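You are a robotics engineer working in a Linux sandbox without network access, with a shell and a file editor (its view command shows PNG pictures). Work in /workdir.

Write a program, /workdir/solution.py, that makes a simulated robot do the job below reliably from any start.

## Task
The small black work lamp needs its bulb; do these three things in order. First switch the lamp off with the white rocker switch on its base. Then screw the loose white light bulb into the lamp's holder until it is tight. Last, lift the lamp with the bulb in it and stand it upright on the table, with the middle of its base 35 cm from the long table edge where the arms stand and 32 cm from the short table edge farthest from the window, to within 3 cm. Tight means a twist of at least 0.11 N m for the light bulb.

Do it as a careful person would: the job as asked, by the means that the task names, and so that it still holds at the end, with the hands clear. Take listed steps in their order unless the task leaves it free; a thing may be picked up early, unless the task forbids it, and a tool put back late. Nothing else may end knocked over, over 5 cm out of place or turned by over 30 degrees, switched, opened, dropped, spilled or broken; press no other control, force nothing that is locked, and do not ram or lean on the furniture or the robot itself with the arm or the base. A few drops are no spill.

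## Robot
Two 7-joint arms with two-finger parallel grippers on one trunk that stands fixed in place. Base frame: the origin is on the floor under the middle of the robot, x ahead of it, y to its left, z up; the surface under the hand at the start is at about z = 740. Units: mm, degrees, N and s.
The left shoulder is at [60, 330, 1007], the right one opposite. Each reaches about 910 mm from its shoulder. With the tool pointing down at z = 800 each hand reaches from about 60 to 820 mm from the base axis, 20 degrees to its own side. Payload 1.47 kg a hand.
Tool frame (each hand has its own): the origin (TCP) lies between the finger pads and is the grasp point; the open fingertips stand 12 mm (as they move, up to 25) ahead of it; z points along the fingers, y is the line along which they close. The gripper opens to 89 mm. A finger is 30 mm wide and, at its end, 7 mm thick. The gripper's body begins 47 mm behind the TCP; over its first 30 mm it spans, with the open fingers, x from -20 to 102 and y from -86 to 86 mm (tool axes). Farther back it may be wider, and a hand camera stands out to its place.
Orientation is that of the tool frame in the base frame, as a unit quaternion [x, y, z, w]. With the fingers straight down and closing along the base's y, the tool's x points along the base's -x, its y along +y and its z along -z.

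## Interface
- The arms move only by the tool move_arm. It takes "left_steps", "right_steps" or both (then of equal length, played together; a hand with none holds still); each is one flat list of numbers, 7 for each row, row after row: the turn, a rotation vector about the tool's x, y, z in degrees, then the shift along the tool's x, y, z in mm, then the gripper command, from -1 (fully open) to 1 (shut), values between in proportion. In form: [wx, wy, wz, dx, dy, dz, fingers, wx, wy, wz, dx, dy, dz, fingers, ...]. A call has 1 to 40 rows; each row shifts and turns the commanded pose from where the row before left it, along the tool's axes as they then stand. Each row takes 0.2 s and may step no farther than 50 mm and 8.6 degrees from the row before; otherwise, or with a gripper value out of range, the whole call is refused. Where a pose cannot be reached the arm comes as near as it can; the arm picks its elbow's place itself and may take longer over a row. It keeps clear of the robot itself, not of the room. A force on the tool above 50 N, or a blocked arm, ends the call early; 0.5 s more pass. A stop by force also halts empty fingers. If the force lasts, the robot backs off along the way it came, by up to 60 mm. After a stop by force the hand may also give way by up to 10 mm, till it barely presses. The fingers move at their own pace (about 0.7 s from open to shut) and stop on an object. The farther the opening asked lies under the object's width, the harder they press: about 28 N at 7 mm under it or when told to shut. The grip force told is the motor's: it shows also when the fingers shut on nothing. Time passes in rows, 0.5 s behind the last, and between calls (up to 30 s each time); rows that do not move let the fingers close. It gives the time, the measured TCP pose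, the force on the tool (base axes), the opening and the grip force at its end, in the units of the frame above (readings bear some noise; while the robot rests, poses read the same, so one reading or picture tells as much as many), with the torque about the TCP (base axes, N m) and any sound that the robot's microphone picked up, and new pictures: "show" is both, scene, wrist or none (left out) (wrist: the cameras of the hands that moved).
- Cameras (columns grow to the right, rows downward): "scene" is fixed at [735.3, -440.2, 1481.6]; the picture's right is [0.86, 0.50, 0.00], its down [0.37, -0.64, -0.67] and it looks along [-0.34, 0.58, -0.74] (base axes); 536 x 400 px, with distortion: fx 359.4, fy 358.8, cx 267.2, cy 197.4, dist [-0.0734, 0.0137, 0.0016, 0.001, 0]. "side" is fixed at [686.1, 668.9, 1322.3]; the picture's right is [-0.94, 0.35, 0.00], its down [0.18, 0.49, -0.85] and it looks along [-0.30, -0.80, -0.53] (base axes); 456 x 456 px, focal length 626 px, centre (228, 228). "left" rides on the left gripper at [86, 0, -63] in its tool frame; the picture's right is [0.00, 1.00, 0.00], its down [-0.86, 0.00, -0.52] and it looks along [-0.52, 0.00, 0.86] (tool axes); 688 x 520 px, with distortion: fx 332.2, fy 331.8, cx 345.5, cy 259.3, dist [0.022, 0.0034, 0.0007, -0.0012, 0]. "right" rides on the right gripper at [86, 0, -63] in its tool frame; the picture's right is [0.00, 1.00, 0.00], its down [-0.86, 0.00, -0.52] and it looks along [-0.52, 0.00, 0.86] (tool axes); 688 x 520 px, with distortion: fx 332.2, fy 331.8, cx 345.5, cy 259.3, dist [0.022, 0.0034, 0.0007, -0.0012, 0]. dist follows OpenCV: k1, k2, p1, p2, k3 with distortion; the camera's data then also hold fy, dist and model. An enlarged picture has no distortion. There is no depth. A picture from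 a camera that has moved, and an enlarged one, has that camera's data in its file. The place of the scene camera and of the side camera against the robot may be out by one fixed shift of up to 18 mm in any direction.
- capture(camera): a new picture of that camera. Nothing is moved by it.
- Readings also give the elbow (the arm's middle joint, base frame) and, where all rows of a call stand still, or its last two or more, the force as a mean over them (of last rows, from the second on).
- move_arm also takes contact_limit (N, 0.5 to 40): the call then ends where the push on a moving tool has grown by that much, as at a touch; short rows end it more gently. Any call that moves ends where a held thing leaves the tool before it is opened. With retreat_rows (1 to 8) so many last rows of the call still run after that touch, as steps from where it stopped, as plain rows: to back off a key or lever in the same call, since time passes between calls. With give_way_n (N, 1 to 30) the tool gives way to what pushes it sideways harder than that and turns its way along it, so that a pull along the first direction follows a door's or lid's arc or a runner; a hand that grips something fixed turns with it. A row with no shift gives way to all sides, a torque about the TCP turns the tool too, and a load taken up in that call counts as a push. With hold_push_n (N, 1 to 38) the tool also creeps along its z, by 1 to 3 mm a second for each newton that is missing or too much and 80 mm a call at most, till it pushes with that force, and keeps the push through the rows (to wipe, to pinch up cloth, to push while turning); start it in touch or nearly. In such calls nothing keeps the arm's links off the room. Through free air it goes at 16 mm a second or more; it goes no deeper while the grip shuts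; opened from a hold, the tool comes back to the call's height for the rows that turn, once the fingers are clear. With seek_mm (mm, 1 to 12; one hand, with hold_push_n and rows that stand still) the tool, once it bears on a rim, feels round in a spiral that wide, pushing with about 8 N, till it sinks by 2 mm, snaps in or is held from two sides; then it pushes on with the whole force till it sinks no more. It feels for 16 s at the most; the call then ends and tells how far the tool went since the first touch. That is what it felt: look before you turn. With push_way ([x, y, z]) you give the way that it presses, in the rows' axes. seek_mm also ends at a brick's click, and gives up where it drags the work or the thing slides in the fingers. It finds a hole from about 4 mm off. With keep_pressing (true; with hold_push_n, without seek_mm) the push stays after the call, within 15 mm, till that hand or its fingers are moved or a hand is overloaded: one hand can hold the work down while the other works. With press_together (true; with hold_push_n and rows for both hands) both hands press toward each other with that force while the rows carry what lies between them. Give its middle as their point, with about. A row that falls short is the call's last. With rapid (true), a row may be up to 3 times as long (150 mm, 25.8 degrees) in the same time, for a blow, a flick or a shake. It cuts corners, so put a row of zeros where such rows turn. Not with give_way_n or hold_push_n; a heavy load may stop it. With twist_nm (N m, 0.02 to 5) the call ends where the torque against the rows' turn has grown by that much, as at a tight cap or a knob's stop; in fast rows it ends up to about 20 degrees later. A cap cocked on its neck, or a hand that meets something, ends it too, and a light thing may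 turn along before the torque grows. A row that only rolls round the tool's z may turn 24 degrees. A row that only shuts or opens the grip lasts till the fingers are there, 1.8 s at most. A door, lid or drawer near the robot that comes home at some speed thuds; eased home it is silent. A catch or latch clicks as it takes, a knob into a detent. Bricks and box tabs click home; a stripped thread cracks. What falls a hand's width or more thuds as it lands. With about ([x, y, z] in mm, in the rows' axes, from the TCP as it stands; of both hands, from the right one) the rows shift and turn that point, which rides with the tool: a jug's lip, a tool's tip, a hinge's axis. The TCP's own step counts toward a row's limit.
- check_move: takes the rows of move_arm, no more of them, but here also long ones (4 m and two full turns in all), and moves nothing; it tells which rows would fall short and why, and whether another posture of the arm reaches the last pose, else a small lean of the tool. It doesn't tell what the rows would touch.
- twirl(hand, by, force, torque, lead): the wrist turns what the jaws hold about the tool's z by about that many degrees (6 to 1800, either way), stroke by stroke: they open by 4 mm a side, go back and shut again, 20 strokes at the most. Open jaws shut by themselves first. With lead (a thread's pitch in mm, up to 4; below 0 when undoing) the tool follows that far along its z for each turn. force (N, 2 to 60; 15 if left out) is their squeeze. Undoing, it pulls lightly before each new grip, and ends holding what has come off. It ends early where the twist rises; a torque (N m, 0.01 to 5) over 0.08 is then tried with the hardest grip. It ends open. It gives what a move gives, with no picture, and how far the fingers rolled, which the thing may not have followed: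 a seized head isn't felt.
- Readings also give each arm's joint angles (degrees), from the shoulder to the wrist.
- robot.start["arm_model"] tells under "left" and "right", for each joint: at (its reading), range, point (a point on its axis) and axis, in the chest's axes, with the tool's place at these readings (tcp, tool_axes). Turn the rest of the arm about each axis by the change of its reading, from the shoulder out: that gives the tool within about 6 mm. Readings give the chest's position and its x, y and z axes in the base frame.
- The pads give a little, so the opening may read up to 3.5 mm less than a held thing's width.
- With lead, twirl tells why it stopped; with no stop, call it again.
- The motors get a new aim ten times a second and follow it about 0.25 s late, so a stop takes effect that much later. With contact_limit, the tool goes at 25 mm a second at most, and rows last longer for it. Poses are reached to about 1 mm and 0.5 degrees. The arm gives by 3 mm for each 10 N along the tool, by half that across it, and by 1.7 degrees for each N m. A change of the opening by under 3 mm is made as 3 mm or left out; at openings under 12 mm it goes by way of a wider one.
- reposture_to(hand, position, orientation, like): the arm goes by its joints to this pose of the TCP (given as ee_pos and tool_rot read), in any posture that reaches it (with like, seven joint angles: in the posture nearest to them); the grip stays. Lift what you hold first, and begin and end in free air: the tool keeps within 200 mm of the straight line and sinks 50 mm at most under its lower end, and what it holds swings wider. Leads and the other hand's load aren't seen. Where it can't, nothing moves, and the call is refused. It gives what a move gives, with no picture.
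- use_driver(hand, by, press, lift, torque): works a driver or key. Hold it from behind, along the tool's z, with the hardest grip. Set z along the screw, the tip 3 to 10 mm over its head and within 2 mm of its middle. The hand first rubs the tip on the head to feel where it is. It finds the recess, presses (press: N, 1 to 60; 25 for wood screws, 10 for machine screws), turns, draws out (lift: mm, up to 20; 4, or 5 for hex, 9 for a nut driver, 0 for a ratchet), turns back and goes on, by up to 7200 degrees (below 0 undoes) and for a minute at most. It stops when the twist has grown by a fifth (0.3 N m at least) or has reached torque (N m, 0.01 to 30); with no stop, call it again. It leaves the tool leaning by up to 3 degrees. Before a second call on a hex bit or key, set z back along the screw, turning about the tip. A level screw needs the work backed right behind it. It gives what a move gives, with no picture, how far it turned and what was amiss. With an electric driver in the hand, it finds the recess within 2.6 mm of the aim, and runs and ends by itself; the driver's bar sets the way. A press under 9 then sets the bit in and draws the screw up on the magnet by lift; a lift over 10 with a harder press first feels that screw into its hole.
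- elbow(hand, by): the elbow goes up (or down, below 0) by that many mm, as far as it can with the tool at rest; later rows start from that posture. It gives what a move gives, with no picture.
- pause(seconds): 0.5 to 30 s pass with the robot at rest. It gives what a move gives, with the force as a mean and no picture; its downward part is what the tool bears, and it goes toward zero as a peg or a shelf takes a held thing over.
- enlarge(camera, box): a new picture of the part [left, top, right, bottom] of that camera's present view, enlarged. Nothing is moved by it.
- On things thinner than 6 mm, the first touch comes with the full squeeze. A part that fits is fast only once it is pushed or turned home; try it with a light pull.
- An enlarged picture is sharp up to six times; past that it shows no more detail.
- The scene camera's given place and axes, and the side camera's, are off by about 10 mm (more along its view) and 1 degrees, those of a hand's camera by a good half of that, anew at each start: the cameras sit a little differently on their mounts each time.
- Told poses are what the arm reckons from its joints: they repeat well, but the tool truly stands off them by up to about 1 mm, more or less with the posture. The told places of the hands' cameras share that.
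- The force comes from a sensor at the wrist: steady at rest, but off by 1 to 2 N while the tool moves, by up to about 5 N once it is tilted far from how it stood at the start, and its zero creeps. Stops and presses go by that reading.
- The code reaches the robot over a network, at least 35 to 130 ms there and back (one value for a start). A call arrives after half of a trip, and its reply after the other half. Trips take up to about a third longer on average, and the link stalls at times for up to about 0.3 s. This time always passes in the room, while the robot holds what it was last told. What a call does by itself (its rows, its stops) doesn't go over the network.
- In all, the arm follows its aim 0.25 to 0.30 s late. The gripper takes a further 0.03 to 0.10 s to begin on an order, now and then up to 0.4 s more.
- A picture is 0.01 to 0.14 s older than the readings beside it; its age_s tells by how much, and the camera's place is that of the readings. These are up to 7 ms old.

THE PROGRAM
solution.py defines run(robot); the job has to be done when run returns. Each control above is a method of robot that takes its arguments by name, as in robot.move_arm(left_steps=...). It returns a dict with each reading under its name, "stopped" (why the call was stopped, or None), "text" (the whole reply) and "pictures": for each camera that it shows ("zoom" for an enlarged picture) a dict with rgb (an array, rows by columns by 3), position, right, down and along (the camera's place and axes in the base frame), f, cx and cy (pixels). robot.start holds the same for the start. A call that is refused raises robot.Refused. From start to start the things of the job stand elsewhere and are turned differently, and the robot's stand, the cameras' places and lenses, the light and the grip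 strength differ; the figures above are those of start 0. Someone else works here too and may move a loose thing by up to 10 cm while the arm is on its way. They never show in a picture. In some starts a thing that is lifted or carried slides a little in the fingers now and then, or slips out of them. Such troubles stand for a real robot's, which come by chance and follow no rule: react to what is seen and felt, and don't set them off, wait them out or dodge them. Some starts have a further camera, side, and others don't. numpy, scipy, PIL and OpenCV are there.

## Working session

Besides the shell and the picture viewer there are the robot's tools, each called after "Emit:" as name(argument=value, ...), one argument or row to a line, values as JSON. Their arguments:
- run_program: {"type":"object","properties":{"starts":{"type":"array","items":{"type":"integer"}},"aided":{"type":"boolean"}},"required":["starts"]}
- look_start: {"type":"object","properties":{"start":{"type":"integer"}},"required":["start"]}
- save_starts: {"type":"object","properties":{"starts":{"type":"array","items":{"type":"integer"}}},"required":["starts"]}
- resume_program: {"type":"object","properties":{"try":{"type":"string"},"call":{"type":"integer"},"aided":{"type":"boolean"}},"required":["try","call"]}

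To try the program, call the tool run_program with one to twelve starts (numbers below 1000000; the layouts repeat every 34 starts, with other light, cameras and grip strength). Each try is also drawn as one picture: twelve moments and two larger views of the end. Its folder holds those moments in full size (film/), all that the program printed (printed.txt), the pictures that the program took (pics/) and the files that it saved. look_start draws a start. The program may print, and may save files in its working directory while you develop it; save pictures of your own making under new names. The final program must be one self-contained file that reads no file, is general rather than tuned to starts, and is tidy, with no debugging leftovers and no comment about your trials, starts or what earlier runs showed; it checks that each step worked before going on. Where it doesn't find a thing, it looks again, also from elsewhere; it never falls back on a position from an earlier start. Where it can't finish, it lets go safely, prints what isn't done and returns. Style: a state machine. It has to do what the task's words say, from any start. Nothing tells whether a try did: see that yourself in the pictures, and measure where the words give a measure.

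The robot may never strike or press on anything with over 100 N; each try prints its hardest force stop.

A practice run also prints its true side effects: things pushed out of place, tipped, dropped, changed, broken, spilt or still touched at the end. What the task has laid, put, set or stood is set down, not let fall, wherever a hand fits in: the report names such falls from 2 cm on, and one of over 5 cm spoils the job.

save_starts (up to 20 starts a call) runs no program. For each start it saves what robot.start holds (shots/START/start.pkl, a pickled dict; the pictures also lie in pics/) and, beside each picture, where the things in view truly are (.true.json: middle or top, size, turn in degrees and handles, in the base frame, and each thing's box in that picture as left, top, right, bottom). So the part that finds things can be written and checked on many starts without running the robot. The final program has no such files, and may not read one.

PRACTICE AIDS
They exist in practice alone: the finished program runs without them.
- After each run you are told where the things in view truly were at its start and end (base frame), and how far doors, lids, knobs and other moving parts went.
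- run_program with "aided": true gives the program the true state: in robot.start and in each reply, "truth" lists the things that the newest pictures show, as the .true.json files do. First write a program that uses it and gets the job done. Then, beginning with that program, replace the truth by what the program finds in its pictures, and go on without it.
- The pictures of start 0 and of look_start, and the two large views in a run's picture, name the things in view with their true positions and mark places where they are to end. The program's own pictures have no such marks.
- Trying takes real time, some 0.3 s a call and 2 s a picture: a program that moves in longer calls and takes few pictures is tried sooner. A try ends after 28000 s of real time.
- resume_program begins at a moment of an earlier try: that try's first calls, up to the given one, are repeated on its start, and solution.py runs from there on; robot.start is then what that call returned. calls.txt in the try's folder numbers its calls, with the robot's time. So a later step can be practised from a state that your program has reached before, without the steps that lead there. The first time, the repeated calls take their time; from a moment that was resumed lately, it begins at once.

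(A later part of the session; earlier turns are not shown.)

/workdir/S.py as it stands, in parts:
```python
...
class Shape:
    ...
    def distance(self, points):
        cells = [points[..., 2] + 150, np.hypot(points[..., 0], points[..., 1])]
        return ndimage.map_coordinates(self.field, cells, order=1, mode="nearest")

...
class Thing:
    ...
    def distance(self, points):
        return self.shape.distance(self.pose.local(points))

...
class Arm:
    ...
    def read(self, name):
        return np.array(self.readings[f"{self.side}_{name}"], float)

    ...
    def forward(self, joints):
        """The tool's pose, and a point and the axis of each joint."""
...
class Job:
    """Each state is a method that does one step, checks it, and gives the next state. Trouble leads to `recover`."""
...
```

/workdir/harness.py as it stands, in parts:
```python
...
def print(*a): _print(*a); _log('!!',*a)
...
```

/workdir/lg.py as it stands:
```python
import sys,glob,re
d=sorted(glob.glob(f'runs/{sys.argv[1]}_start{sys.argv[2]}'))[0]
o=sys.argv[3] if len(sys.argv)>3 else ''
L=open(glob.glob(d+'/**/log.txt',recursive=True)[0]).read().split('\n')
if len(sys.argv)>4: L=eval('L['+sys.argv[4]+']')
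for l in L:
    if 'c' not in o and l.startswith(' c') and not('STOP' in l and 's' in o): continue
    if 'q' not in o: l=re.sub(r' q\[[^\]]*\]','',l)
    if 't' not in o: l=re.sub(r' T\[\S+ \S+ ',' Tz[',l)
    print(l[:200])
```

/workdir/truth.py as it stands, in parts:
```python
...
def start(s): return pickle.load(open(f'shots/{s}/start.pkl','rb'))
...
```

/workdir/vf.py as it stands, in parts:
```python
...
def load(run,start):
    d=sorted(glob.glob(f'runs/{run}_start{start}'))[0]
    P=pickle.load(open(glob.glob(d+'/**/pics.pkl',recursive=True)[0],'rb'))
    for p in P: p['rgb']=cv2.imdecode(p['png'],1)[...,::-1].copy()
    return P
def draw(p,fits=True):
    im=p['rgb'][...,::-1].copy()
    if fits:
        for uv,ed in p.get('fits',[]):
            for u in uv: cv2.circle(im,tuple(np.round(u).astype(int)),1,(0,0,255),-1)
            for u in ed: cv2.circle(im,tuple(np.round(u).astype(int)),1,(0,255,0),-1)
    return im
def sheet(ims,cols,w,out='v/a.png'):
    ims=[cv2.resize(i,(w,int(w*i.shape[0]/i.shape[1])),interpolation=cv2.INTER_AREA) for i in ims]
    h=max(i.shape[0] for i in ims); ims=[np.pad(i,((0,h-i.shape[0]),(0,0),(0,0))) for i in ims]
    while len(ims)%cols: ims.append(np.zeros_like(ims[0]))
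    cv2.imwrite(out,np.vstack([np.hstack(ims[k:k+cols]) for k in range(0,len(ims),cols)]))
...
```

Emit:
run_program(
  starts=[47,49,61,57,60,62],
  aided=true,
)

```text
start 47: the program ran to its end; ended at 568 s after 320 calls; force stops 0; side effects: none; picture: runs/019_start47/film.png
truly, at the start (base frame, mm): lamp switch middle [726.0, -30.0, 758.0], turned to 10.0 degrees (shut -10.0, open 10.0); work lamp middle [702.0, -24.0, 790.0], turned 71.0 degrees; table corner top [630.0, -120.0, 740.0], turned -90.0 degrees; light bulb middle [600.0, -100.0, 792.0], turned -90.0 degrees; memory stick middle [627.0, -251.0, 744.0], turned 8.0 degrees; memory stick middle [627.0, -190.0, 744.0], turned -10.0 degrees; memory stick middle [635.0, -221.0, 744.0], turned -1.0 degrees; reset button middle [822.0, -137.0, 1074.0], slid to -0.0 (shut 0.0, open 2.0); fan speed button middle [817.0, -114.0, 1073.0], slid to -0.0 (shut 0.0, open 2.0); power button middle [821.0, -83.0, 1073.0], slid to -0.0 (shut 0.0, open 2.0); lamp plug middle [630.0, 184.0, 806.0], turned 0.0 degrees; tester switch middle [662.0, -405.0, 771.0], turned to -10.0 degrees (shut -10.0, open 10.0); speed dial middle [664.0, -454.0, 777.0], turned to 0.0 degrees (shut 0.0, open 270.0); fan tester middle [675.0, -452.0, 758.0], turned -90.0 degrees
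truly, at the end (base frame, mm): lamp switch middle [608.0, -100.0, 758.0], turned to -10.0 degrees (shut -10.0, open 10.0); work lamp middle [628.0, -85.0, 790.0], turned -59.0 degrees; table corner top [630.0, -120.0, 740.0], turned -90.0 degrees; speed dial middle [664.0, -454.0, 777.0], turned to 0.0 degrees (shut 0.0, open 270.0); tester switch middle [662.0, -405.0, 771.0], turned to -10.0 degrees (shut -10.0, open 10.0); processor middle [600.0, -565.0, 746.0], turned -82.0 degrees; front spare board slot left latch middle [583.0, -660.0, 796.0], turned to 35.0 degrees (shut 0.0, open 35.0); chip tray middle [600.0, -565.0, 743.0], turned -82.0 degrees; fan tester middle [675.0, -452.0, 758.0], turned -90.0 degrees; rear spare board slot left latch middle [597.0, -665.0, 797.0], turned to 0.0 degrees (shut 0.0, open 35.0); block battery middle [675.0, -502.0, 753.0], turned -90.0 degrees; lamp plug middle [630.0, 184.0, 806.0], turned 0.0 degrees; memory stick middle [627.0, -251.0, 744.0], turned 8.0 degrees; coin cell clip middle [663.0, -681.0, 793.0], turned to 0.0 degrees (shut 0.0, open 35.0); memory module middle [597.0, -735.0, 804.0], turned -90.0 degrees; coin cell middle [675.0, -681.0, 790.0], turned -90.0 degrees
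truly, parts that move: lamp switch turns from -10 (shut) to 10 (open) degrees: 10 at the start, -10 to 10 on the way, -10 at the end; reset button slides from 0 (shut) to 2 (open) mm: -0 at the start, -0 to -0 on the way, -0 at the end; fan speed button slides from 0 (shut) to 2 (open) mm: -0 at the start, -0 to -0 on the way, -0 at the end; power button slides from 0 (shut) to 2 (open) mm: -0 at the start, -0 to -0 on the way, -0 at the end; tester switch turns from -10 (shut) to 10 (open) degrees: -10 at the start, -10 to -10 on the way, -10 at the end; speed dial turns from 0 (shut) to 270 (open) degrees: 0 at the start, 0 to 0 on the way, 0 at the end; bit case lid turns from 0 (shut) to 150 (open) degrees: -0 at the start, -0 to -0 on the way, -0 at the end; front computer slot right latch turns from 0 (shut) to 35 (open) degrees: 0 at the start, 0 to 0 on the way, 0 at the end
The job is done.

start 49: the program ran to its end; ended at 333 s after 171 calls; force stops 0; side effects: none; picture: runs/019_start49/film.png
truly, at the start (base frame, mm): lamp switch middle [592.0, -40.0, 758.0], turned to 10.0 degrees (shut -10.0, open 10.0); work lamp middle [595.0, -15.0, 790.0], turned -11.0 degrees; table corner top [630.0, -120.0, 740.0], turned -90.0 degrees; light bulb middle [600.0, -100.0, 792.0], turned -90.0 degrees; memory stick middle [627.0, -190.0, 744.0], turned -10.0 degrees; memory stick middle [627.0, -251.0, 744.0], turned 8.0 degrees; memory stick middle [635.0, -221.0, 744.0], turned -1.0 degrees; lamp plug middle [630.0, 184.0, 806.0], turned 0.0 degrees; lamp cord middle [559.0, 77.0, 747.0]; reset button middle [822.0, -137.0, 1074.0], slid to -0.0 (shut 0.0, open 2.0); fan speed button middle [817.0, -114.0, 1073.0], slid to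 -0.0 (shut 0.0, open 2.0); power button middle [821.0, -83.0, 1073.0], slid to -0.0 (shut 0.0, open 2.0); tester switch middle [662.0, -405.0, 771.0], turned to -10.0 degrees (shut -10.0, open 10.0)
truly, at the end (base frame, mm): lamp switch middle [605.0, -89.0, 758.0], turned to -10.0 degrees (shut -10.0, open 10.0); work lamp middle [630.0, -86.0, 790.0], turned -88.0 degrees; table corner top [630.0, -120.0, 740.0], turned -90.0 degrees; speed dial middle [664.0, -454.0, 777.0], turned to 0.0 degrees (shut 0.0, open 270.0); tester switch middle [662.0, -405.0, 771.0], turned to -10.0 degrees (shut -10.0, open 10.0); processor middle [600.0, -565.0, 746.0], turned -82.0 degrees; front spare board slot left latch middle [583.0, -660.0, 796.0], turned to 35.0 degrees (shut 0.0, open 35.0); chip tray middle [600.0, -565.0, 743.0], turned -82.0 degrees; fan tester middle [675.0, -452.0, 758.0], turned -90.0 degrees; rear spare board slot left latch middle [597.0, -665.0, 797.0], turned to 0.0 degrees (shut 0.0, open 35.0); block battery middle [675.0, -502.0, 753.0], turned -90.0 degrees; lamp plug middle [630.0, 184.0, 806.0], turned 0.0 degrees; memory stick middle [627.0, -251.0, 744.0], turned 8.0 degrees; memory module middle [597.0, -735.0, 804.0], turned -90.0 degrees; memory stick middle [635.0, -221.0, 744.0], turned -1.0 degrees; light bulb middle [630.0, -86.0, 868.0], turned -162.0 degrees
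truly, parts that move: lamp switch turns from -10 (shut) to 10 (open) degrees: 10 at the start, -10 to 10 on the way, -10 at the end; reset button slides from 0 (shut) to 2 (open) mm: -0 at the start, -0 to -0 on the way, -0 at the end; fan speed button slides from 0 (shut) to 2 (open) mm: -0 at the start, -0 to -0 on the way, -0 at the end; power button slides from 0 (shut) to 2 (open) mm: -0 at the start, -0 to -0 on the way, -0 at the end; tester switch turns from -10 (shut) to 10 (open) degrees: -10 at the start, -10 to -10 on the way, -10 at the end; bit case lid turns from 0 (shut) to 150 (open) degrees: -0 at the start, -0 to -0 on the way, -0 at the end; speed dial turns from 0 (shut) to 270 (open) degrees: 0 at the start, 0 to 0 on the way, 0 at the end; case fan rotor turns from 0 (shut) to 360 (open) degrees: -0 at the start, -0 to -0 on the way, -0 at the end
The job is done.

start 61: the program ran to its end; ended at 309 s after 149 calls; force stops 0; side effects: none; picture: runs/019_start61/film.png
truly, at the start (base frame, mm): lamp switch middle [539.0, 155.0, 758.0], turned to 10.0 degrees (shut -10.0, open 10.0); work lamp middle [544.0, 131.0, 790.0], turned -173.0 degrees; table corner top [530.0, -70.0, 740.0], turned -90.0 degrees; lamp plug middle [530.0, 234.0, 806.0], turned 0.0 degrees; lamp cord middle [520.0, 181.0, 746.0]; light bulb middle [500.0, -50.0, 792.0], turned -90.0 degrees; bit case lid middle [649.0, 236.0, 759.0], turned to -0.0 degrees (shut 0.0, open 150.0); bit case middle [648.0, 236.0, 748.0], turned -50.0 degrees; fan speed button middle [717.0, -64.0, 1073.0], slid to -0.0 (shut 0.0, open 2.0); reset button middle [722.0, -87.0, 1074.0], slid to -0.0 (shut 0.0, open 2.0); power button middle [721.0, -33.0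, 1073.0], slid to -0.0 (shut 0.0, open 2.0); memory stick middle [527.0, -140.0, 744.0], turned -10.0 degrees; memory stick middle [535.0, -171.0, 744.0], turned -1.0 degrees; memory stick middle [527.0, -201.0, 744.0], turned 8.0 degrees; cable tie middle [715.0, 211.0, 742.0], turned -90.0 degrees; tester switch middle [562.0, -355.0, 771.0], turned to -10.0 degrees (shut -10.0, open 10.0)
truly, at the end (base frame, mm): lamp switch middle [513.0, -19.0, 758.0], turned to -10.0 degrees (shut -10.0, open 10.0); work lamp middle [531.0, -36.0, 790.0], turned -138.0 degrees; table corner top [530.0, -70.0, 740.0], turned -90.0 degrees; speed dial middle [564.0, -404.0, 777.0], turned to 0.0 degrees (shut 0.0, open 270.0); tester switch middle [562.0, -355.0, 771.0], turned to -10.0 degrees (shut -10.0, open 10.0); front spare board slot left latch middle [483.0, -610.0, 796.0], turned to 35.0 degrees (shut 0.0, open 35.0); rear spare board slot left latch middle [497.0, -615.0, 797.0], turned to 0.0 degrees (shut 0.0, open 35.0); processor middle [500.0, -515.0, 746.0], turned -82.0 degrees; block battery middle [575.0, -452.0, 753.0], turned -90.0 degrees; chip tray middle [500.0, -515.0, 743.0], turned -82.0 degrees; fan tester middle [575.0, -402.0, 758.0], turned -90.0 degrees; lamp plug middle [530.0, 234.0, 806.0], turned 0.0 degrees; coin cell clip middle [563.0, -631.0, 793.0], turned to 0.0 degrees (shut 0.0, open 35.0); coin cell middle [575.0, -631.0, 790.0], turned -90.0 degrees; memory module middle [497.0, -685.0, 804.0], turned -90.0 degrees; socket plate middle [550.0, -685.0, 792.0], turned to -0.0 degrees (shut 0.0, open 110.0)
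truly, parts that move: lamp switch turns from -10 (shut) to 10 (open) degrees: 10 at the start, -10 to 10 on the way, -10 at the end; bit case lid turns from 0 (shut) to 150 (open) degrees: -0 at the start, -0 to -0 on the way, -0 at the end; fan speed button slides from 0 (shut) to 2 (open) mm: -0 at the start, -0 to -0 on the way, -0 at the end; reset button slides from 0 (shut) to 2 (open) mm: -0 at the start, -0 to -0 on the way, -0 at the end; power button slides from 0 (shut) to 2 (open) mm: -0 at the start, -0 to -0 on the way, -0 at the end; tester switch turns from -10 (shut) to 10 (open) degrees: -10 at the start, -10 to -10 on the way, -10 at the end; speed dial turns from 0 (shut) to 270 (open) degrees: 0 at the start, 0 to 0 on the way, 0 at the end; front radiator rotor turns from 0 (shut) to 360 (open) degrees: -0 at the start, -0 to -0 on the way, -0 at the end
The job is done.

start 57: the program ran to its end; ended at 485 s after 267 calls; force stops 0; side effects: none; picture: runs/019_start57/film.png
truly, at the start (base frame, mm): lamp switch middle [670.0, -18.0, 758.0], turned to 10.0 degrees (shut -10.0, open 10.0); work lamp middle [648.0, -7.0, 790.0], turned 59.0 degrees; table corner top [580.0, -120.0, 740.0], turned -90.0 degrees; light bulb middle [550.0, -100.0, 792.0], turned -90.0 degrees; lamp plug middle [580.0, 184.0, 806.0], turned 0.0 degrees; reset button middle [772.0, -137.0, 1074.0], slid to -0.0 (shut 0.0, open 2.0); fan speed button middle [767.0, -114.0, 1073.0], slid to -0.0 (shut 0.0, open 2.0); memory stick middle [577.0, -251.0, 744.0], turned 8.0 degrees; power button middle [771.0, -83.0, 1073.0], slid to -0.0 (shut 0.0, open 2.0); memory stick middle [577.0, -190.0, 744.0], turned -10.0 degrees; memory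 stick middle [585.0, -221.0, 744.0], turned -1.0 degrees; lamp cord middle [590.0, 41.0, 747.0]; tester switch middle [612.0, -405.0, 771.0], turned to -10.0 degrees (shut -10.0, open 10.0); speed dial middle [614.0, -454.0, 777.0], turned to 0.0 degrees (shut 0.0, open 270.0)
truly, at the end (base frame, mm): lamp switch middle [557.0, -93.0, 758.0], turned to -10.0 degrees (shut -10.0, open 10.0); work lamp middle [581.0, -88.0, 790.0], turned -84.0 degrees; table corner top [580.0, -120.0, 740.0], turned -90.0 degrees; speed dial middle [614.0, -454.0, 777.0], turned to 0.0 degrees (shut 0.0, open 270.0); tester switch middle [612.0, -405.0, 771.0], turned to -10.0 degrees (shut -10.0, open 10.0); fan tester middle [625.0, -452.0, 758.0], turned -90.0 degrees; processor middle [550.0, -565.0, 746.0], turned -82.0 degrees; block battery middle [625.0, -502.0, 753.0], turned -90.0 degrees; chip tray middle [550.0, -565.0, 743.0], turned -82.0 degrees; front spare board slot left latch middle [533.0, -660.0, 796.0], turned to 35.0 degrees (shut 0.0, open 35.0); rear spare board slot left latch middle [547.0, -665.0, 797.0], turned to 0.0 degrees (shut 0.0, open 35.0); memory stick middle [577.0, -251.0, 744.0], turned 8.0 degrees; bit case lid middle [699.0, 186.0, 759.0], turned to -0.0 degrees (shut 0.0, open 150.0); coin cell clip middle [613.0, -681.0, 793.0], turned to 0.0 degrees (shut 0.0, open 35.0); bit case middle [698.0, 186.0, 748.0], turned -50.0 degrees; coin cell middle [625.0, -681.0, 790.0], turned -90.0 degrees
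truly, parts that move: lamp switch turns from -10 (shut) to 10 (open) degrees: 10 at the start, -10 to 10 on the way, -10 at the end; reset button slides from 0 (shut) to 2 (open) mm: -0 at the start, -0 to -0 on the way, -0 at the end; fan speed button slides from 0 (shut) to 2 (open) mm: -0 at the start, -0 to -0 on the way, -0 at the end; power button slides from 0 (shut) to 2 (open) mm: -0 at the start, -0 to -0 on the way, -0 at the end; tester switch turns from -10 (shut) to 10 (open) degrees: -10 at the start, -10 to -10 on the way, -10 at the end; speed dial turns from 0 (shut) to 270 (open) degrees: 0 at the start, 0 to 0 on the way, 0 at the end; bit case lid turns from 0 (shut) to 150 (open) degrees: -0 at the start, -0 to -0 on the way, -0 at the end; front computer slot left latch turns from 0 (shut) to 35 (open) degrees: 0 at the start, 0 to 0 on the way, 0 at the end
carry_lamp: the lamp was held back on its way
The job is done.

start 60: the program ran to its end; ended at 462 s after 301 calls; force stops 0; side effects: none; picture: runs/019_start60/film.png
truly, at the start (base frame, mm): lamp switch middle [713.0, -68.0, 758.0], turned to 10.0 degrees (shut -10.0, open 10.0); work lamp middle [706.0, -44.0, 790.0], turned 12.0 degrees; table corner top [630.0, -120.0, 740.0], turned -90.0 degrees; lamp plug middle [630.0, 184.0, 806.0], turned 0.0 degrees; light bulb middle [600.0, -100.0, 792.0], turned -90.0 degrees; lamp cord middle [624.0, 40.0, 747.0]; memory stick middle [627.0, -190.0, 744.0], turned -10.0 degrees; memory stick middle [627.0, -251.0, 744.0], turned 8.0 degrees; memory stick middle [635.0, -221.0, 744.0], turned -1.0 degrees; fan speed button middle [817.0, -114.0, 1073.0], slid to -0.0 (shut 0.0, open 2.0); reset button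 middle [822.0, -137.0, 1074.0], slid to -0.0 (shut 0.0, open 2.0); bit case lid middle [749.0, 186.0, 759.0], turned to -0.0 degrees (shut 0.0, open 150.0); power button middle [821.0, -83.0, 1073.0], slid to -0.0 (shut 0.0, open 2.0); bit case middle [748.0, 186.0, 748.0], turned -50.0 degrees; tester switch middle [662.0, -405.0, 771.0], turned to -10.0 degrees (shut -10.0, open 10.0)
truly, at the end (base frame, mm): lamp switch middle [611.0, -101.0, 758.0], turned to -10.0 degrees (shut -10.0, open 10.0); work lamp middle [632.0, -87.0, 790.0], turned -60.0 degrees; table corner top [630.0, -120.0, 740.0], turned -90.0 degrees; speed dial middle [664.0, -454.0, 777.0], turned to 0.0 degrees (shut 0.0, open 270.0); tester switch middle [662.0, -405.0, 771.0], turned to -10.0 degrees (shut -10.0, open 10.0); processor middle [600.0, -565.0, 746.0], turned -82.0 degrees; front spare board slot left latch middle [583.0, -660.0, 796.0], turned to 35.0 degrees (shut 0.0, open 35.0); chip tray middle [600.0, -565.0, 743.0], turned -82.0 degrees; fan tester middle [675.0, -452.0, 758.0], turned -90.0 degrees; rear spare board slot left latch middle [597.0, -665.0, 797.0], turned to 0.0 degrees (shut 0.0, open 35.0); block battery middle [675.0, -502.0, 753.0], turned -90.0 degrees; memory stick middle [627.0, -251.0, 744.0], turned 8.0 degrees; lamp plug middle [630.0, 184.0, 806.0], turned 0.0 degrees; coin cell clip middle [663.0, -681.0, 793.0], turned to 0.0 degrees (shut 0.0, open 35.0); memory module middle [597.0, -735.0, 804.0], turned -90.0 degrees; coin cell middle [675.0, -681.0, 790.0], turned -90.0 degrees
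truly, parts that move: lamp switch turns from -10 (shut) to 10 (open) degrees: 10 at the start, -10 to 10 on the way, -10 at the end; fan speed button slides from 0 (shut) to 2 (open) mm: -0 at the start, -0 to -0 on the way, -0 at the end; reset button slides from 0 (shut) to 2 (open) mm: -0 at the start, -0 to -0 on the way, -0 at the end; bit case lid turns from 0 (shut) to 150 (open) degrees: -0 at the start, -0 to -0 on the way, -0 at the end; power button slides from 0 (shut) to 2 (open) mm: -0 at the start, -0 to -0 on the way, -0 at the end; tester switch turns from -10 (shut) to 10 (open) degrees: -10 at the start, -10 to -10 on the way, -10 at the end; front computer slot left latch turns from 0 (shut) to 35 (open) degrees: 0 at the start, 0 to 0 on the way, 0 at the end; speed dial turns from 0 (shut) to 270 (open) degrees: 0 at the start, 0 to 0 on the way, 0 at the end
The job is done.

start 62: the program ran to its end; ended at 624 s after 362 calls; force stops 0; side effects: none; picture: runs/019_start62/film.png
truly, at the start (base frame, mm): lamp switch middle [676.0, -97.0, 758.0], turned to 10.0 degrees (shut -10.0, open 10.0); work lamp middle [698.0, -87.0, 790.0], turned -71.0 degrees; table corner top [630.0, -120.0, 740.0], turned -90.0 degrees; light bulb middle [600.0, -100.0, 792.0], turned -90.0 degrees; lamp plug middle [630.0, 184.0, 806.0], turned 0.0 degrees; lamp cord middle [609.0, 61.0, 746.0]
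truly, at the end (base frame, mm): lamp switch middle [603.0, -88.0, 758.0], turned to -10.0 degrees (shut -10.0, open 10.0); work lamp middle [628.0, -86.0, 790.0], turned -89.0 degrees; table corner top [630.0, -120.0, 740.0], turned -90.0 degrees; speed dial middle [664.0, -454.0, 777.0], turned to 0.0 degrees (shut 0.0, open 270.0); tester switch middle [662.0, -405.0, 771.0], turned to -10.0 degrees (shut -10.0, open 10.0); processor middle [600.0, -565.0, 746.0], turned -82.0 degrees; front spare board slot left latch middle [583.0, -660.0, 796.0], turned to 35.0 degrees (shut 0.0, open 35.0); chip tray middle [600.0, -565.0, 743.0], turned -82.0 degrees; fan tester middle [675.0, -452.0, 758.0], turned -90.0 degrees; rear spare board slot left latch middle [597.0, -665.0, 797.0], turned to 0.0 degrees (shut 0.0, open 35.0); block battery middle [675.0, -501.0, 753.0], turned -90.0 degrees; lamp plug middle [630.0, 184.0, 806.0], turned 0.0 degrees; memory stick middle [627.0, -251.0, 744.0], turned 8.0 degrees; coin cell clip middle [663.0, -681.0, 793.0], turned to 0.0 degrees (shut 0.0, open 35.0); memory module middle [597.0, -735.0, 804.0], turned -90.0 degrees; coin cell middle [675.0, -681.0, 790.0], turned -90.0 degrees
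truly, parts that move: lamp switch turns from -10 (shut) to 10 (open) degrees: 10 at the start, -10 to 10 on the way, -10 at the end; bit case lid turns from 0 (shut) to 150 (open) degrees: -0 at the start, -0 to -0 on the way, -0 at the end; power button slides from 0 (shut) to 2 (open) mm: -0 at the start, -0 to -0 on the way, -0 at the end; fan speed button slides from 0 (shut) to 2 (open) mm: -0 at the start, -0 to -0 on the way, -0 at the end; reset button slides from 0 (shut) to 2 (open) mm: -0 at the start, -0 to -0 on the way, -0 at the end; tester switch turns from -10 (shut) to 10 (open) degrees: -10 at the start, -10 to -10 on the way, -10 at the end; speed dial turns from 0 (shut) to 270 (open) degrees: 0 at the start, 0 to 0 on the way, 0 at the end; case fan rotor turns from 0 (shut) to 360 (open) degrees: -0 at the start, -0 to -0 on the way, -0 at the end
press_switch: the left hand did not get there (stopped in row 3 (left hand): the arm was blocked; the commanded pose is now the measured one)
study_lamp: the lamp is not where it was expected
The job is done.
```

```bash
cd /workdir && cat > dg.py <<'P'
# digest of runs: python dg.py RUN
import sys,glob,re,pickle,numpy as np
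for d in sorted(sum([glob.glob(f'runs/{r}_start*') for r in sys.argv[1:]],[]),key=lambda d:(d[:8],int(d.split('start')[1]))):
    try: L=open(d+'/log.txt').read().split('\n')
    except FileNotFoundError: print(d,'no log'); continue
    s=int(d.split('start')[1]); st=None; sup={}; out=[]; lampyaw=bulbyaw=None; rel0=None; rel=None; strokes=0; scr=''; H=[]; rock=[]; fmax=0; places=[]; tilt=0; unw=[]; lp=None; walk0=None; walk=None; y0=None; dy=None; carries=0
    for l in L:
        if l.startswith('=='):
            st=l.split()[1]
            if st=='reach_bulb' and rel0 is None and lampyaw is not None: rel0=bulbyaw-lampyaw; walk0=lp; y0=lampyaw
            if st=='inspect_lamp' and walk is None and walk0 is not None: walk=np.linalg.norm((lp-walk0)[:2]); dy=(lampyaw-y0+180)%360-180
            carries+=st=='carry_lamp'
        m=re.match(r'  fit (\w)\w+ .*sup([\d.]+)/',l)
        if m: k=st[:3]+m[1]; sup[k]=min(sup.get(k,1),float(m[2]))
        m=re.match(r'  TRUTH (work lamp|light bulb) (\[.*\]) yaw (\S+) tilt (\S+)',l)
        if m:
            if m[1]=='work lamp': lampyaw=float(m[3]); lp=np.array(eval(m[2])); tilt=max(tilt,float(m[4]))
            else: bulbyaw=float(m[3])
        if l.startswith('  screwed'): strokes+=1; scr=l.split()[1]
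        if l.startswith('  height'): H.append(float(l.split()[1]))
        if l.startswith('  rocker'): rock.append(l.split()[-1].strip(']'))
        if l.startswith('  place'): places.append(l.split()[-1][1:])
        if l.startswith('  goal'): unw.append(l.split()[-1])
        if l.startswith('!!') and 'job is done' not in l or 'TRUTH other' in l or 'Traceback' in l: out.append(l[:110])
        m=re.search(r' F\[([^\]]*)\]',l)
        if m: fmax=max(fmax,np.linalg.norm([float(x) for x in m[1].split()]))
    if rel0 is not None: rel=720-(bulbyaw-lampyaw-rel0+180)%360+180
    low=sorted(sup.items(),key=lambda kv:kv[1])[:2]
    print(f'{d[5:8]} {s}(L{s%34}) str{strokes}/{scr} rel{rel} H{H and H[-1]} walk{walk if walk is None else round(walk)}/{dy} tilt{tilt:.0f} unw',*unw,f'car{carries} rock',*rock,'like',*places[:4],'low',*[f'{k}{v}' for k,v in low],f'F{fmax:.0f}')
    for o in out: print('     ',o)
P
python dg.py 019; python lg.py 019 62 cq | awk '/== press_switch/{f=1} f' | head -40 | cut -c1-230
```

```text
019 47(L13) str18/718 rel714.0 H153.5 walk0/0.0 tilt1 unw -183 car2 rock -1.03 0.27 0.26 0.36 0.34 like .70 .09 .92 .57 low griB0.71 lifL0.79 F12
019 49(L15) str6/717 rel715.0 H153.6 walk0/-2.0 tilt1 unw -101 car1 rock -0.60 0.42 0.43 0.23 like .82 .17 .92 .58 low scrL0.74 carL0.79 F10
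019 57(L23) str13/739 rel717.0 H153.5 walk2/-19.0 tilt1 unw -170 car2 rock -1.30 0.22 0.39 0.33 0.35 like .89 .14 .95 .58 low carL0.74 griB0.79 F12
      !! carry_lamp: the lamp was held back on its way
019 60(L26) str18/716 rel716.0 H153.4 walk0/0.0 tilt0 unw -125 car1 rock -0.72 0.38 0.43 0.32 like .58 .11 .90 .57 low griB0.7 insL0.82 F10
019 61(L27) str6/716 rel715.0 H153.7 walk0/0.0 tilt0 unw 61 car1 rock -0.86 0.35 0.34 0.28 like .72 .16 .97 .52 low insL0.77 carL0.8 F9
019 62(L28) str18/717 rel716.0 H153.6 walk0/0.0 tilt0 unw -42 -42 car1 rock -0.95 -0.84 0.32 0.38 0.23 like .54 .15 .90 .56 low stuL0.17 lifL0.63 F21
      !! press_switch: the left hand did not get there (stopped in row 3 (left hand): the arm was blocked; the comma
      !! study_lamp: the lamp is not where it was expected
== press_switch cpu17
 c32 move_ r n5 t68 [454.6 -183.9 1049.3] F[-0.4 -0.7 0.4] Tz[0.000] w88.8 q[7 -18 10 124 8 66 149] 
 c33 move_ r n8 t70 [465.7 -439.1 1049.1] F[-0.7 -0.3 0.2] Tz[0.000] w88.8 q[-11 -18 -5 124 3 66 153] 
 c34 move_ l n16 t74 [633.1 -7.8 877.3] F[-0.7 0.8 -0.8] Tz[0.040] w0.0 q[144 -68 -109 105 -46 21 -120] 
 c35 move_ l n7 conta=12.00 t77 [642.0 -40.9 867.4] F[-0.7 1.1 -0.8] Tz[0.040] w0.0 q[150 -75 -107 97 -46 27 -130] 
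  option left lean50 side100 cam190 None gaps [68 7 20] cpu20
  fit LAMP [698.5 -86.8 739.6] ax[-1.0 0.4] sup0.91/137 pic 14
  obs lamp [697.0 -87.0 740.0] mount [-5.9 1.6 -15.8]
 c37 move_ l n19 conta=12.00 t83 [651.1 -86.8 789.9] F[-0.7 1.2 -0.5] Tz[0.040] w0.0 q[160 -83 -112 87 -48 23 -131] 
 c38 move_ l n11 conta=14.00 t85 [651.5 -92.2 787.7] F[-0.5 0.9 -1.3] Tz[0.030] w0.0 q[161 -84 -113 86 -47 22 -133] STOP stopped in row 10 (left hand): the arm was blocked; the commanded pose is now t
 c39 move_ l n8 t86 [653.5 -88.4 790.5] F[-0.5 0.9 -0.9] Tz[0.020] w0.0 q[161 -83 -113 86 -47 22 -132] STOP stopped in row 3 (left hand): the arm was blocked; the commanded pose is now the measured on
!! press_switch: the left hand did not get there (stopped in row 3 (left hand): the arm was blocked; the commanded pose is now the measured one)
== recover cpu21
 c40 move_ l n13 t90 [404.0 87.8 1049.9] F[-0.5 1.3 -1.0] Tz[0.010] w0.0 q[93 -70 -63 147 -38 39 -116] 
 c41 move_ l n12 t93 [467.4 439.1 1049.5] F[-1.0 0.8 -0.6] Tz[-0.050] w0.0 q[47 -76 -64 146 -46 44 -110] 
== survey cpu21
 c42 move_ l n12 t96 [250.5 240.8 1075.2] F[0.6 -0.2 -0.1] Tz[-0.020] w88.8 q[79 -48 -40 127 -10 110 -128] 
  option left lean25 side360 cam180 None gaps [207 150 318] cpu21
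 c44 move_ r n2 t98 [465.5 -438.8 1050.3] F[-0.6 -0.3 0.4] Tz[-0.010] w88.8 q[-11 -18 -5 124 2 66 153] 
 c45 repos r n0 t105 [440.1 -150.0 1049.9] F[1.3 0.0 -0.6] Tz[0.000] w88.8 q[13 8 8 92 8 103 -159] 
 c46 move_ r n7 t107 [249.5 -239.1 1075.3] F[1.4 0.4 -1.2] Tz[0.020] w88.8 q[17 -32 -0 127 7 109 -162] 
  option right lean25 side360 cam180 None gaps [207 150 318] cpu22
 c48 move_ l n5 t109 [389.9 139.8 1074.8] F[0.2 0.4 -0.1] Tz[0.000] w88.8 q[92 -27 -50 114 -17 88 -133] 
  option left lean5 side360 cam180 None gaps [264 150 322] cpu23
 c50 move_ r n5 t113 [389.4 -141.0 1074.2] F[0.2 -0.2 0.2] Tz[0.000] w88.8 q[20 -15 7 114 4 86 -154] 
  option right lean5 side360 cam180 None gaps [282 150 322] cpu24
  place [684.0 208.0 740.0] 0.30
  place [612.0 400.0 740.0] 0.11
== study_lamp cpu25
 c52 move_ l n3 t116 [424.5 120.5 1049.9] F[0.2 0.1 0.0] Tz[-0.010] w88.8 q[97 -18 -60 111 -12 82 -139] 
 c53 move_ l n12 t119 [464.5 437.8 1049.6] F[0.0 -0.4 -0.2] Tz[-0.010] w88.8 q[68 -30 -68 110 -24 87 -129] 
 c54 move_ r n11 t122 [623.2 181.3 904.9] F[-0.6 -1.0 1.0] Tz[0.010] w88.8 q[36 51 10 58 -4 52 -118] 
  option right lean19 side236 cam160 None gaps [34 69 135] cpu26
  fit LAMP [701.7 182.9 730.5] ax[0.1 -0.5] sup0.17/205 pic 20
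!! study_lamp: the lamp is not where it was expected
== recover cpu27
 c57 move_ r n12 t129 [372.2 -47.1 1050.8] F[-0.6 -1.2 1.1] Tz[0.000] w88.8 q[29 -26 10 134 12 54 -128] 
 c58 move_ r n12 t132 [465.5 -439.8 1050.1] F[-1.1 -0.5 0.3] Tz[0.010] w88.8 q[-2 -26 -13 134 -2 53 -117] 
== survey cpu28
 c59 move_ l n8 t134 [299.1 170.3 1075.0] F[0.7 0.5 0.2] Tz[0.000] w88.8 q[80 -36 -37 122 -10 97 -130] 
```

```bash
cd /workdir && python lg.py 019 57 ct | awk '/== lift_lamp/{f=1} f' | cut -c1-170 | head -36
```

```text
== lift_lamp cpu45
 c227 move_ l n10 t360 [404.0 88.7 1049.6] F[1.0 -0.5 0.9] T[0.060 0.150 0.020] w88.8 
 c228 repos l n0 t362 [396.4 78.2 1050.5] F[-0.8 -2.2 0.2] T[0.100 -0.020 0.090] w88.8 
 c229 move_ l n5 t364 [540.9 -29.6 1007.0] F[-0.6 -2.4 0.9] T[0.050 0.030 0.120] w72.0 
 c230 move_ l n40 conta=12.00 t372 [597.8 -72.8 870.2] F[-0.8 -2.4 0.5] T[0.070 0.000 0.120] w72.0 
 c231 move_ l n11 conta=12.00 t375 [597.5 -73.0 815.9] F[-0.4 -2.0 0.5] T[0.050 0.030 0.120] w72.0 
  option left lean65 side232 cam232 None gaps [48 0 6] cpu49
  fit LAMP [648.3 -9.4 739.6] ax[0.1 0.3] sup0.84/150 pic 41
  fit BULB [648.1 -9.1 892.4] ax[0.2 0.3] sup0.95/64 pic 41
  height 152.8
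 c233 move_ l n17 conta=12.00 t380 [647.7 -10.2 817.8] F[-0.9 -2.3 0.0] T[0.140 -0.050 0.100] w72.0 
 c234 move_ l n1 t381 [647.6 -10.4 817.7] F[-0.7 -2.1 0.2] T[0.110 0.000 0.070] w36.4 
 c235 move_ l n6 t383 [647.4 -9.5 860.8] F[0.1 -2.4 -5.3] T[0.030 0.070 0.190] w36.4 
  TRUTH work lamp [648.0, -8.0, 833.0] yaw 40.0 tilt 0
  TRUTH light bulb [648.0, -9.0, 911.0] yaw -109.0 tilt 0
== carry_lamp cpu49
  fit LAMP [648.2 -8.3 782.4] ax[0.2 0.3] sup0.81/108 pic 42
 c237 move_ l n31 conta=3.50 t390 [588.9 -76.9 861.1] F[2.1 -3.2 -4.5] T[0.160 0.340 0.200] w36.4 STOP stopped in row 31 (left hand): the force on the tool changed by as 
  TRUTH work lamp [590.0, -78.0, 834.0] yaw -41.0 tilt 0
  TRUTH light bulb [590.0, -78.0, 911.0] yaw 170.0 tilt 0
 c238 move_ l n4 t392 [602.3 -61.2 860.6] F[2.1 -3.1 -4.7] T[0.100 0.320 0.270] w36.0 
  TRUTH work lamp [604.0, -62.0, 833.0] yaw -32.0 tilt 1
  TRUTH light bulb [603.0, -62.0, 911.0] yaw 179.0 tilt 1
!! carry_lamp: the lamp was held back on its way
== recover cpu50
== set_lamp_down cpu50
 c239 move_ l n26 conta=10.00 t398 [602.0 -60.8 817.7] F[3.3 -3.2 -1.0] T[0.100 0.250 0.330] w36.0 STOP stopped in row 26 (left hand): the force on the tool changed by as
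  TRUTH work lamp [603.0, -61.0, 790.0] yaw -31.0 tilt 0
  TRUTH light bulb [603.0, -61.0, 868.0] yaw 180.0 tilt 0
 c240 move_ l n1 t399 [601.9 -60.8 817.7] F[2.7 -2.5 1.0] T[0.180 0.310 0.180] w72.0 
  TRUTH work lamp [603.0, -62.0, 790.0] yaw -27.0 tilt 0
  TRUTH light bulb [603.0, -62.0, 868.0] yaw -176.0 tilt 0
 c241 move_ l n17 conta=12.00 t403 [526.1 -33.5 817.9] F[2.5 -2.1 1.1] T[0.160 0.300 0.140] w72.0 
== inspect_lamp cpu50
 c242 move_ l n10 t407 [392.7 72.0 1050.1] F[2.7 -2.5 0.9] T[0.170 0.280 0.180] w72.0 
 c243 move_ l n12 t411 [466.7 438.5 1050.6] F[0.2 -2.2 0.5] T[0.090 0.070 0.260] w72.0 
```

```bash
cd /workdir && ls runs/019_start62/film; python - <<'P'
from vf import *
P=load('019','62')
ims=[draw(P[i]) for i in (0,1,2,3,15,16,17,18)]
sheet(ims,4,400)
import S; from S import *; from truth import start
class R: pass
r=R(); r.start=start(28); j=Job(r); a=j.arms[0]
for q in ([160,-83,-112,87,-48,23,-131],[144,-68,-109,105,-46,21,-120],[93,-70,-63,147,-38,39,-116]):
    print(np.round(a.forward(np.radians(q))[1]).tolist())
print(np.degrees(a.limits))
P
grep -n "elbow" runs/019_start62/calls.txt | head -3; sed -n 36,41p runs/019_start62/calls.txt | cut -c1-300
```

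```text
00_0s.png
01_22s.png
02_55s.png
03_83s.png
04_113s.png
05_148s.png
06_204s.png
07_259s.png
08_322s.png
09_399s.png
10_521s.png
11_624s.png
[[60.0, 330.0, 1007.0], [60.0, 330.0, 1007.0], [333.0, 429.0, 1043.0], [352.0, 385.0, 1023.0], [563.0, 128.0, 909.0], [563.0, 128.0, 909.0], [631.0, 27.0, 891.0]]
[[60.0, 330.0, 1007.0], [60.0, 330.0, 1007.0], [280.0, 490.0, 1117.0], [314.0, 453.0, 1101.0], [533.0, 202.0, 990.0], [533.0, 202.0, 990.0], [605.0, 103.0, 974.0]]
[[60.0, 330.0, 1007.0], [60.0, 330.0, 1007.0], [74.0, 605.0, 1107.0], [121.0, 594.0, 1130.0], [330.0, 314.0, 1153.0], [330.0, 314.0, 1153.0], [384.0, 203.0, 1145.0]]
[[-175. -116. -175.   -3. -175.  -95. -175.]
 [ 175.  118.  175.  181.  175.  178.  175.]]
36 77.3 s enlarge
37 82.9 s move_arm
38 85.4 s move_arm
39 86.5 s move_arm
40 89.9 s move_arm
41 92.9 s move_arm
```

View /workdir/v/a.png

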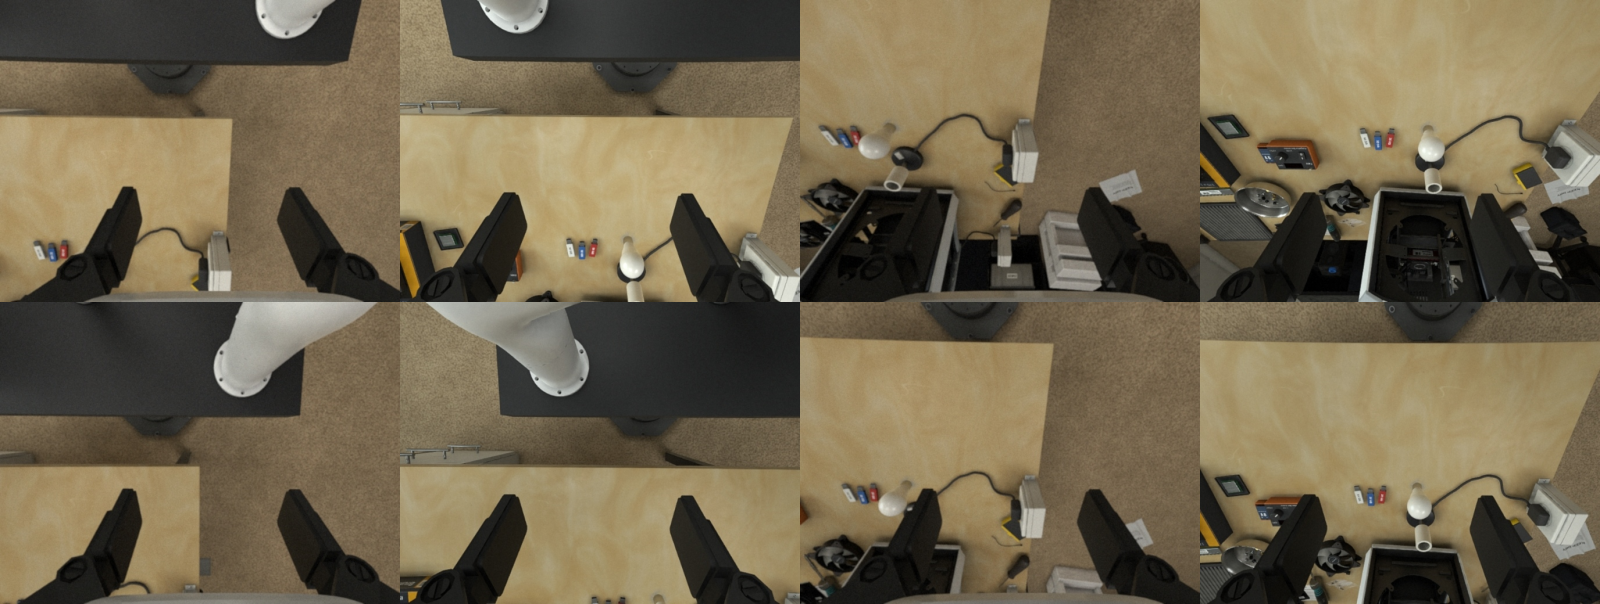

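View /workdir/runs/019_start62/film/03_83s.png

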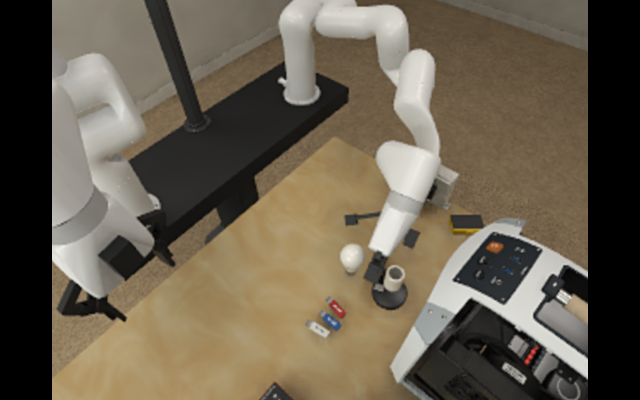

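```bash
cd /workdir && cat > t20.py <<'P'
import S,re,glob,sys; from S import *; from truth import start
class R: pass
def room_of(d,s):
    r=R(); r.start=start(s%34); j=Job(r); room=j.planner.room; room.heights=np.load(d+'/heights.npy')
    room.field=room.CELL*ndimage.distance_transform_edt(room.cells[...,2]>room.heights[...,None]-room.CELL); return j,room
j,room=room_of('runs/019_start62',62); a=j.arms[0]
h=room.heights; i0=lambda x,y:(int((x-120)/6),int((y+620)/6))
(a0,b0),(a1,b1)=i0(540,150),i0(720,290); print((h[a0:a1:2,b0:b1:2]-740).astype(int))
for q in ([160,-83,-112,87,-48,23,-131],[161,-84,-113,86,-47,22,-133]):
    p,piv,hin=a.forward(np.radians(q)); print(p.origin.round(),'h4',hin[4].round(2),'h5',hin[5].round(2))
    for back in (0,50,100,150,200):
        c=piv[4]-back*hin[4]*np.sign(hin[4]@(piv[4]-piv[3])); print(back,c.round(),[round(float(room.distance((c+s*hin[5])[None])[0])) for s in (-45,0,45)])
P
python t20.py
```

```text
[[  0   0   0   0   0   0   0   0   0   0   0   0]
 [  0   0   0   0   0   0   0   0   0   0   0   0]
 [  0   0   0   0   0   0   0   0   0   0   0   0]
 [  0   0   0   0   0   0   0   0   0   0   0   0]
 [  0   0   0   0 120 120 120   0   0   0   0   0]
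 [  0   0   0   0 132 132 132 108   0   0   0   0]
 [  0   0   0 132 132 132 132 108   0   0   0   0]
 [  0   0   0 132 132 132 132 108   0   0   0   0]
 [  0   0   0   0   0   0   0   0   0   0   0   0]
 [  0   0   0   0   0   0   0   0   0   0   0   0]
 [  0   0   0   0   0   0   0   0   0   0   0   0]
 [  0   0   0   0   0   0   0   0   0   0   0   0]
 [  0   0   0   0   0   0   0   0   0   0   0   0]
 [  0   0   0   0   0   0   0   0   0   0   0   0]
 [  0   0   0   0   0   0   0   0   0   0   0   0]]
[651. -87. 795.] h4 [-0.41  0.84  0.37] h5 [ 0.66  0.55 -0.51]
0 [563. 128. 909.] [125, 82, 40]
50 [542. 169. 928.] [126, 83, 44]
100 [522. 211. 946.] [145, 108, 73]
150 [501. 253. 964.] [172, 139, 114]
200 [481. 295. 982.] [206, 179, 160]
[652. -89. 783.] h4 [-0.4   0.83  0.38] h5 [ 0.64  0.55 -0.53]
0 [562. 124. 897.] [122, 79, 39]
50 [542. 166. 916.] [120, 76, 35]
100 [522. 208. 935.] [138, 100, 64]
150 [502. 249. 954.] [165, 131, 105]
200 [482. 291. 973.] [198, 171, 152]
```

```bash
cd /workdir && cat > t21.py <<'P'
exec(open('t20.py').read().split("j,room=room_of(")[0])
for d in sorted(glob.glob('runs/01[789]*')):
    s=int(d.split('start')[1]); j,room=room_of(d,s); best={-45:(999,),0:(999,),45:(999,)}
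    for l in open(d+'/log.txt'):
        if l.startswith('=='): st=l.split()[1]
        m=re.match(r' c\d+ \w+ (\w) .* q\[([^\]]*)\]',l)
        if m:
            a=j.arms['lr'.index(m[1])]; p,piv,hin=a.forward(np.radians([float(x) for x in m[2].split()]))
            c=piv[4]-np.arange(0,300,50)[:,None]*hin[4]*np.sign(hin[4]@(piv[4]-piv[3]))
            for k in best:
                pts=c+k*hin[5]; best[k]=min(best[k],(round(float(min(room.distance(pts).min(),pts[:,2].min()-740))),m[1],st))
    print(s,best)
print([np.sign(a.forward(a.rest)[2][4]@(a.forward(a.rest)[1][4]-a.forward(a.rest)[1][3])) for a in j.arms])
P
python t21.py
```

```text
8 {-45: (176, 'r', 'move_lamp'), 0: (189, 'r', 'move_lamp'), 45: (189, 'r', 'move_lamp')}
13 {-45: (174, 'r', 'find_switch'), 0: (187, 'r', 'find_switch'), 45: (200, 'r', 'find_switch')}
18 {-45: (134, 'l', 'inspect_lamp'), 0: (170, 'l', 'move_lamp'), 45: (163, 'l', 'press_switch')}
21 {-45: (143, 'l', 'move_lamp'), 0: (168, 'l', 'move_lamp'), 45: (158, 'r', 'move_lamp')}
31 {-45: (64, 'r', 'move_lamp'), 0: (94, 'r', 'move_lamp'), 45: (119, 'l', 'press_switch')}
47 {-45: (67, 'r', 'press_switch'), 0: (78, 'r', 'lift_lamp'), 45: (86, 'r', 'lift_lamp')}
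49 {-45: (118, 'r', 'inspect_lamp'), 0: (141, 'r', 'inspect_lamp'), 45: (170, 'r', 'inspect_lamp')}
57 {-45: (146, 'l', 'lift_lamp'), 0: (184, 'l', 'lift_lamp'), 45: (155, 'r', 'press_switch')}
60 {-45: (185, 'r', 'set_lamp_down'), 0: (192, 'r', 'set_lamp_down'), 45: (192, 'r', 'set_lamp_down')}
61 {-45: (109, 'l', 'set_lamp_down'), 0: (149, 'l', 'set_lamp_down'), 45: (167, 'l', 'grip_bulb')}
62 {-45: (84, 'l', 'set_lamp_down'), 0: (76, 'l', 'press_switch'), 45: (35, 'l', 'press_switch')}
[np.float64(-1.0), np.float64(1.0)]
```

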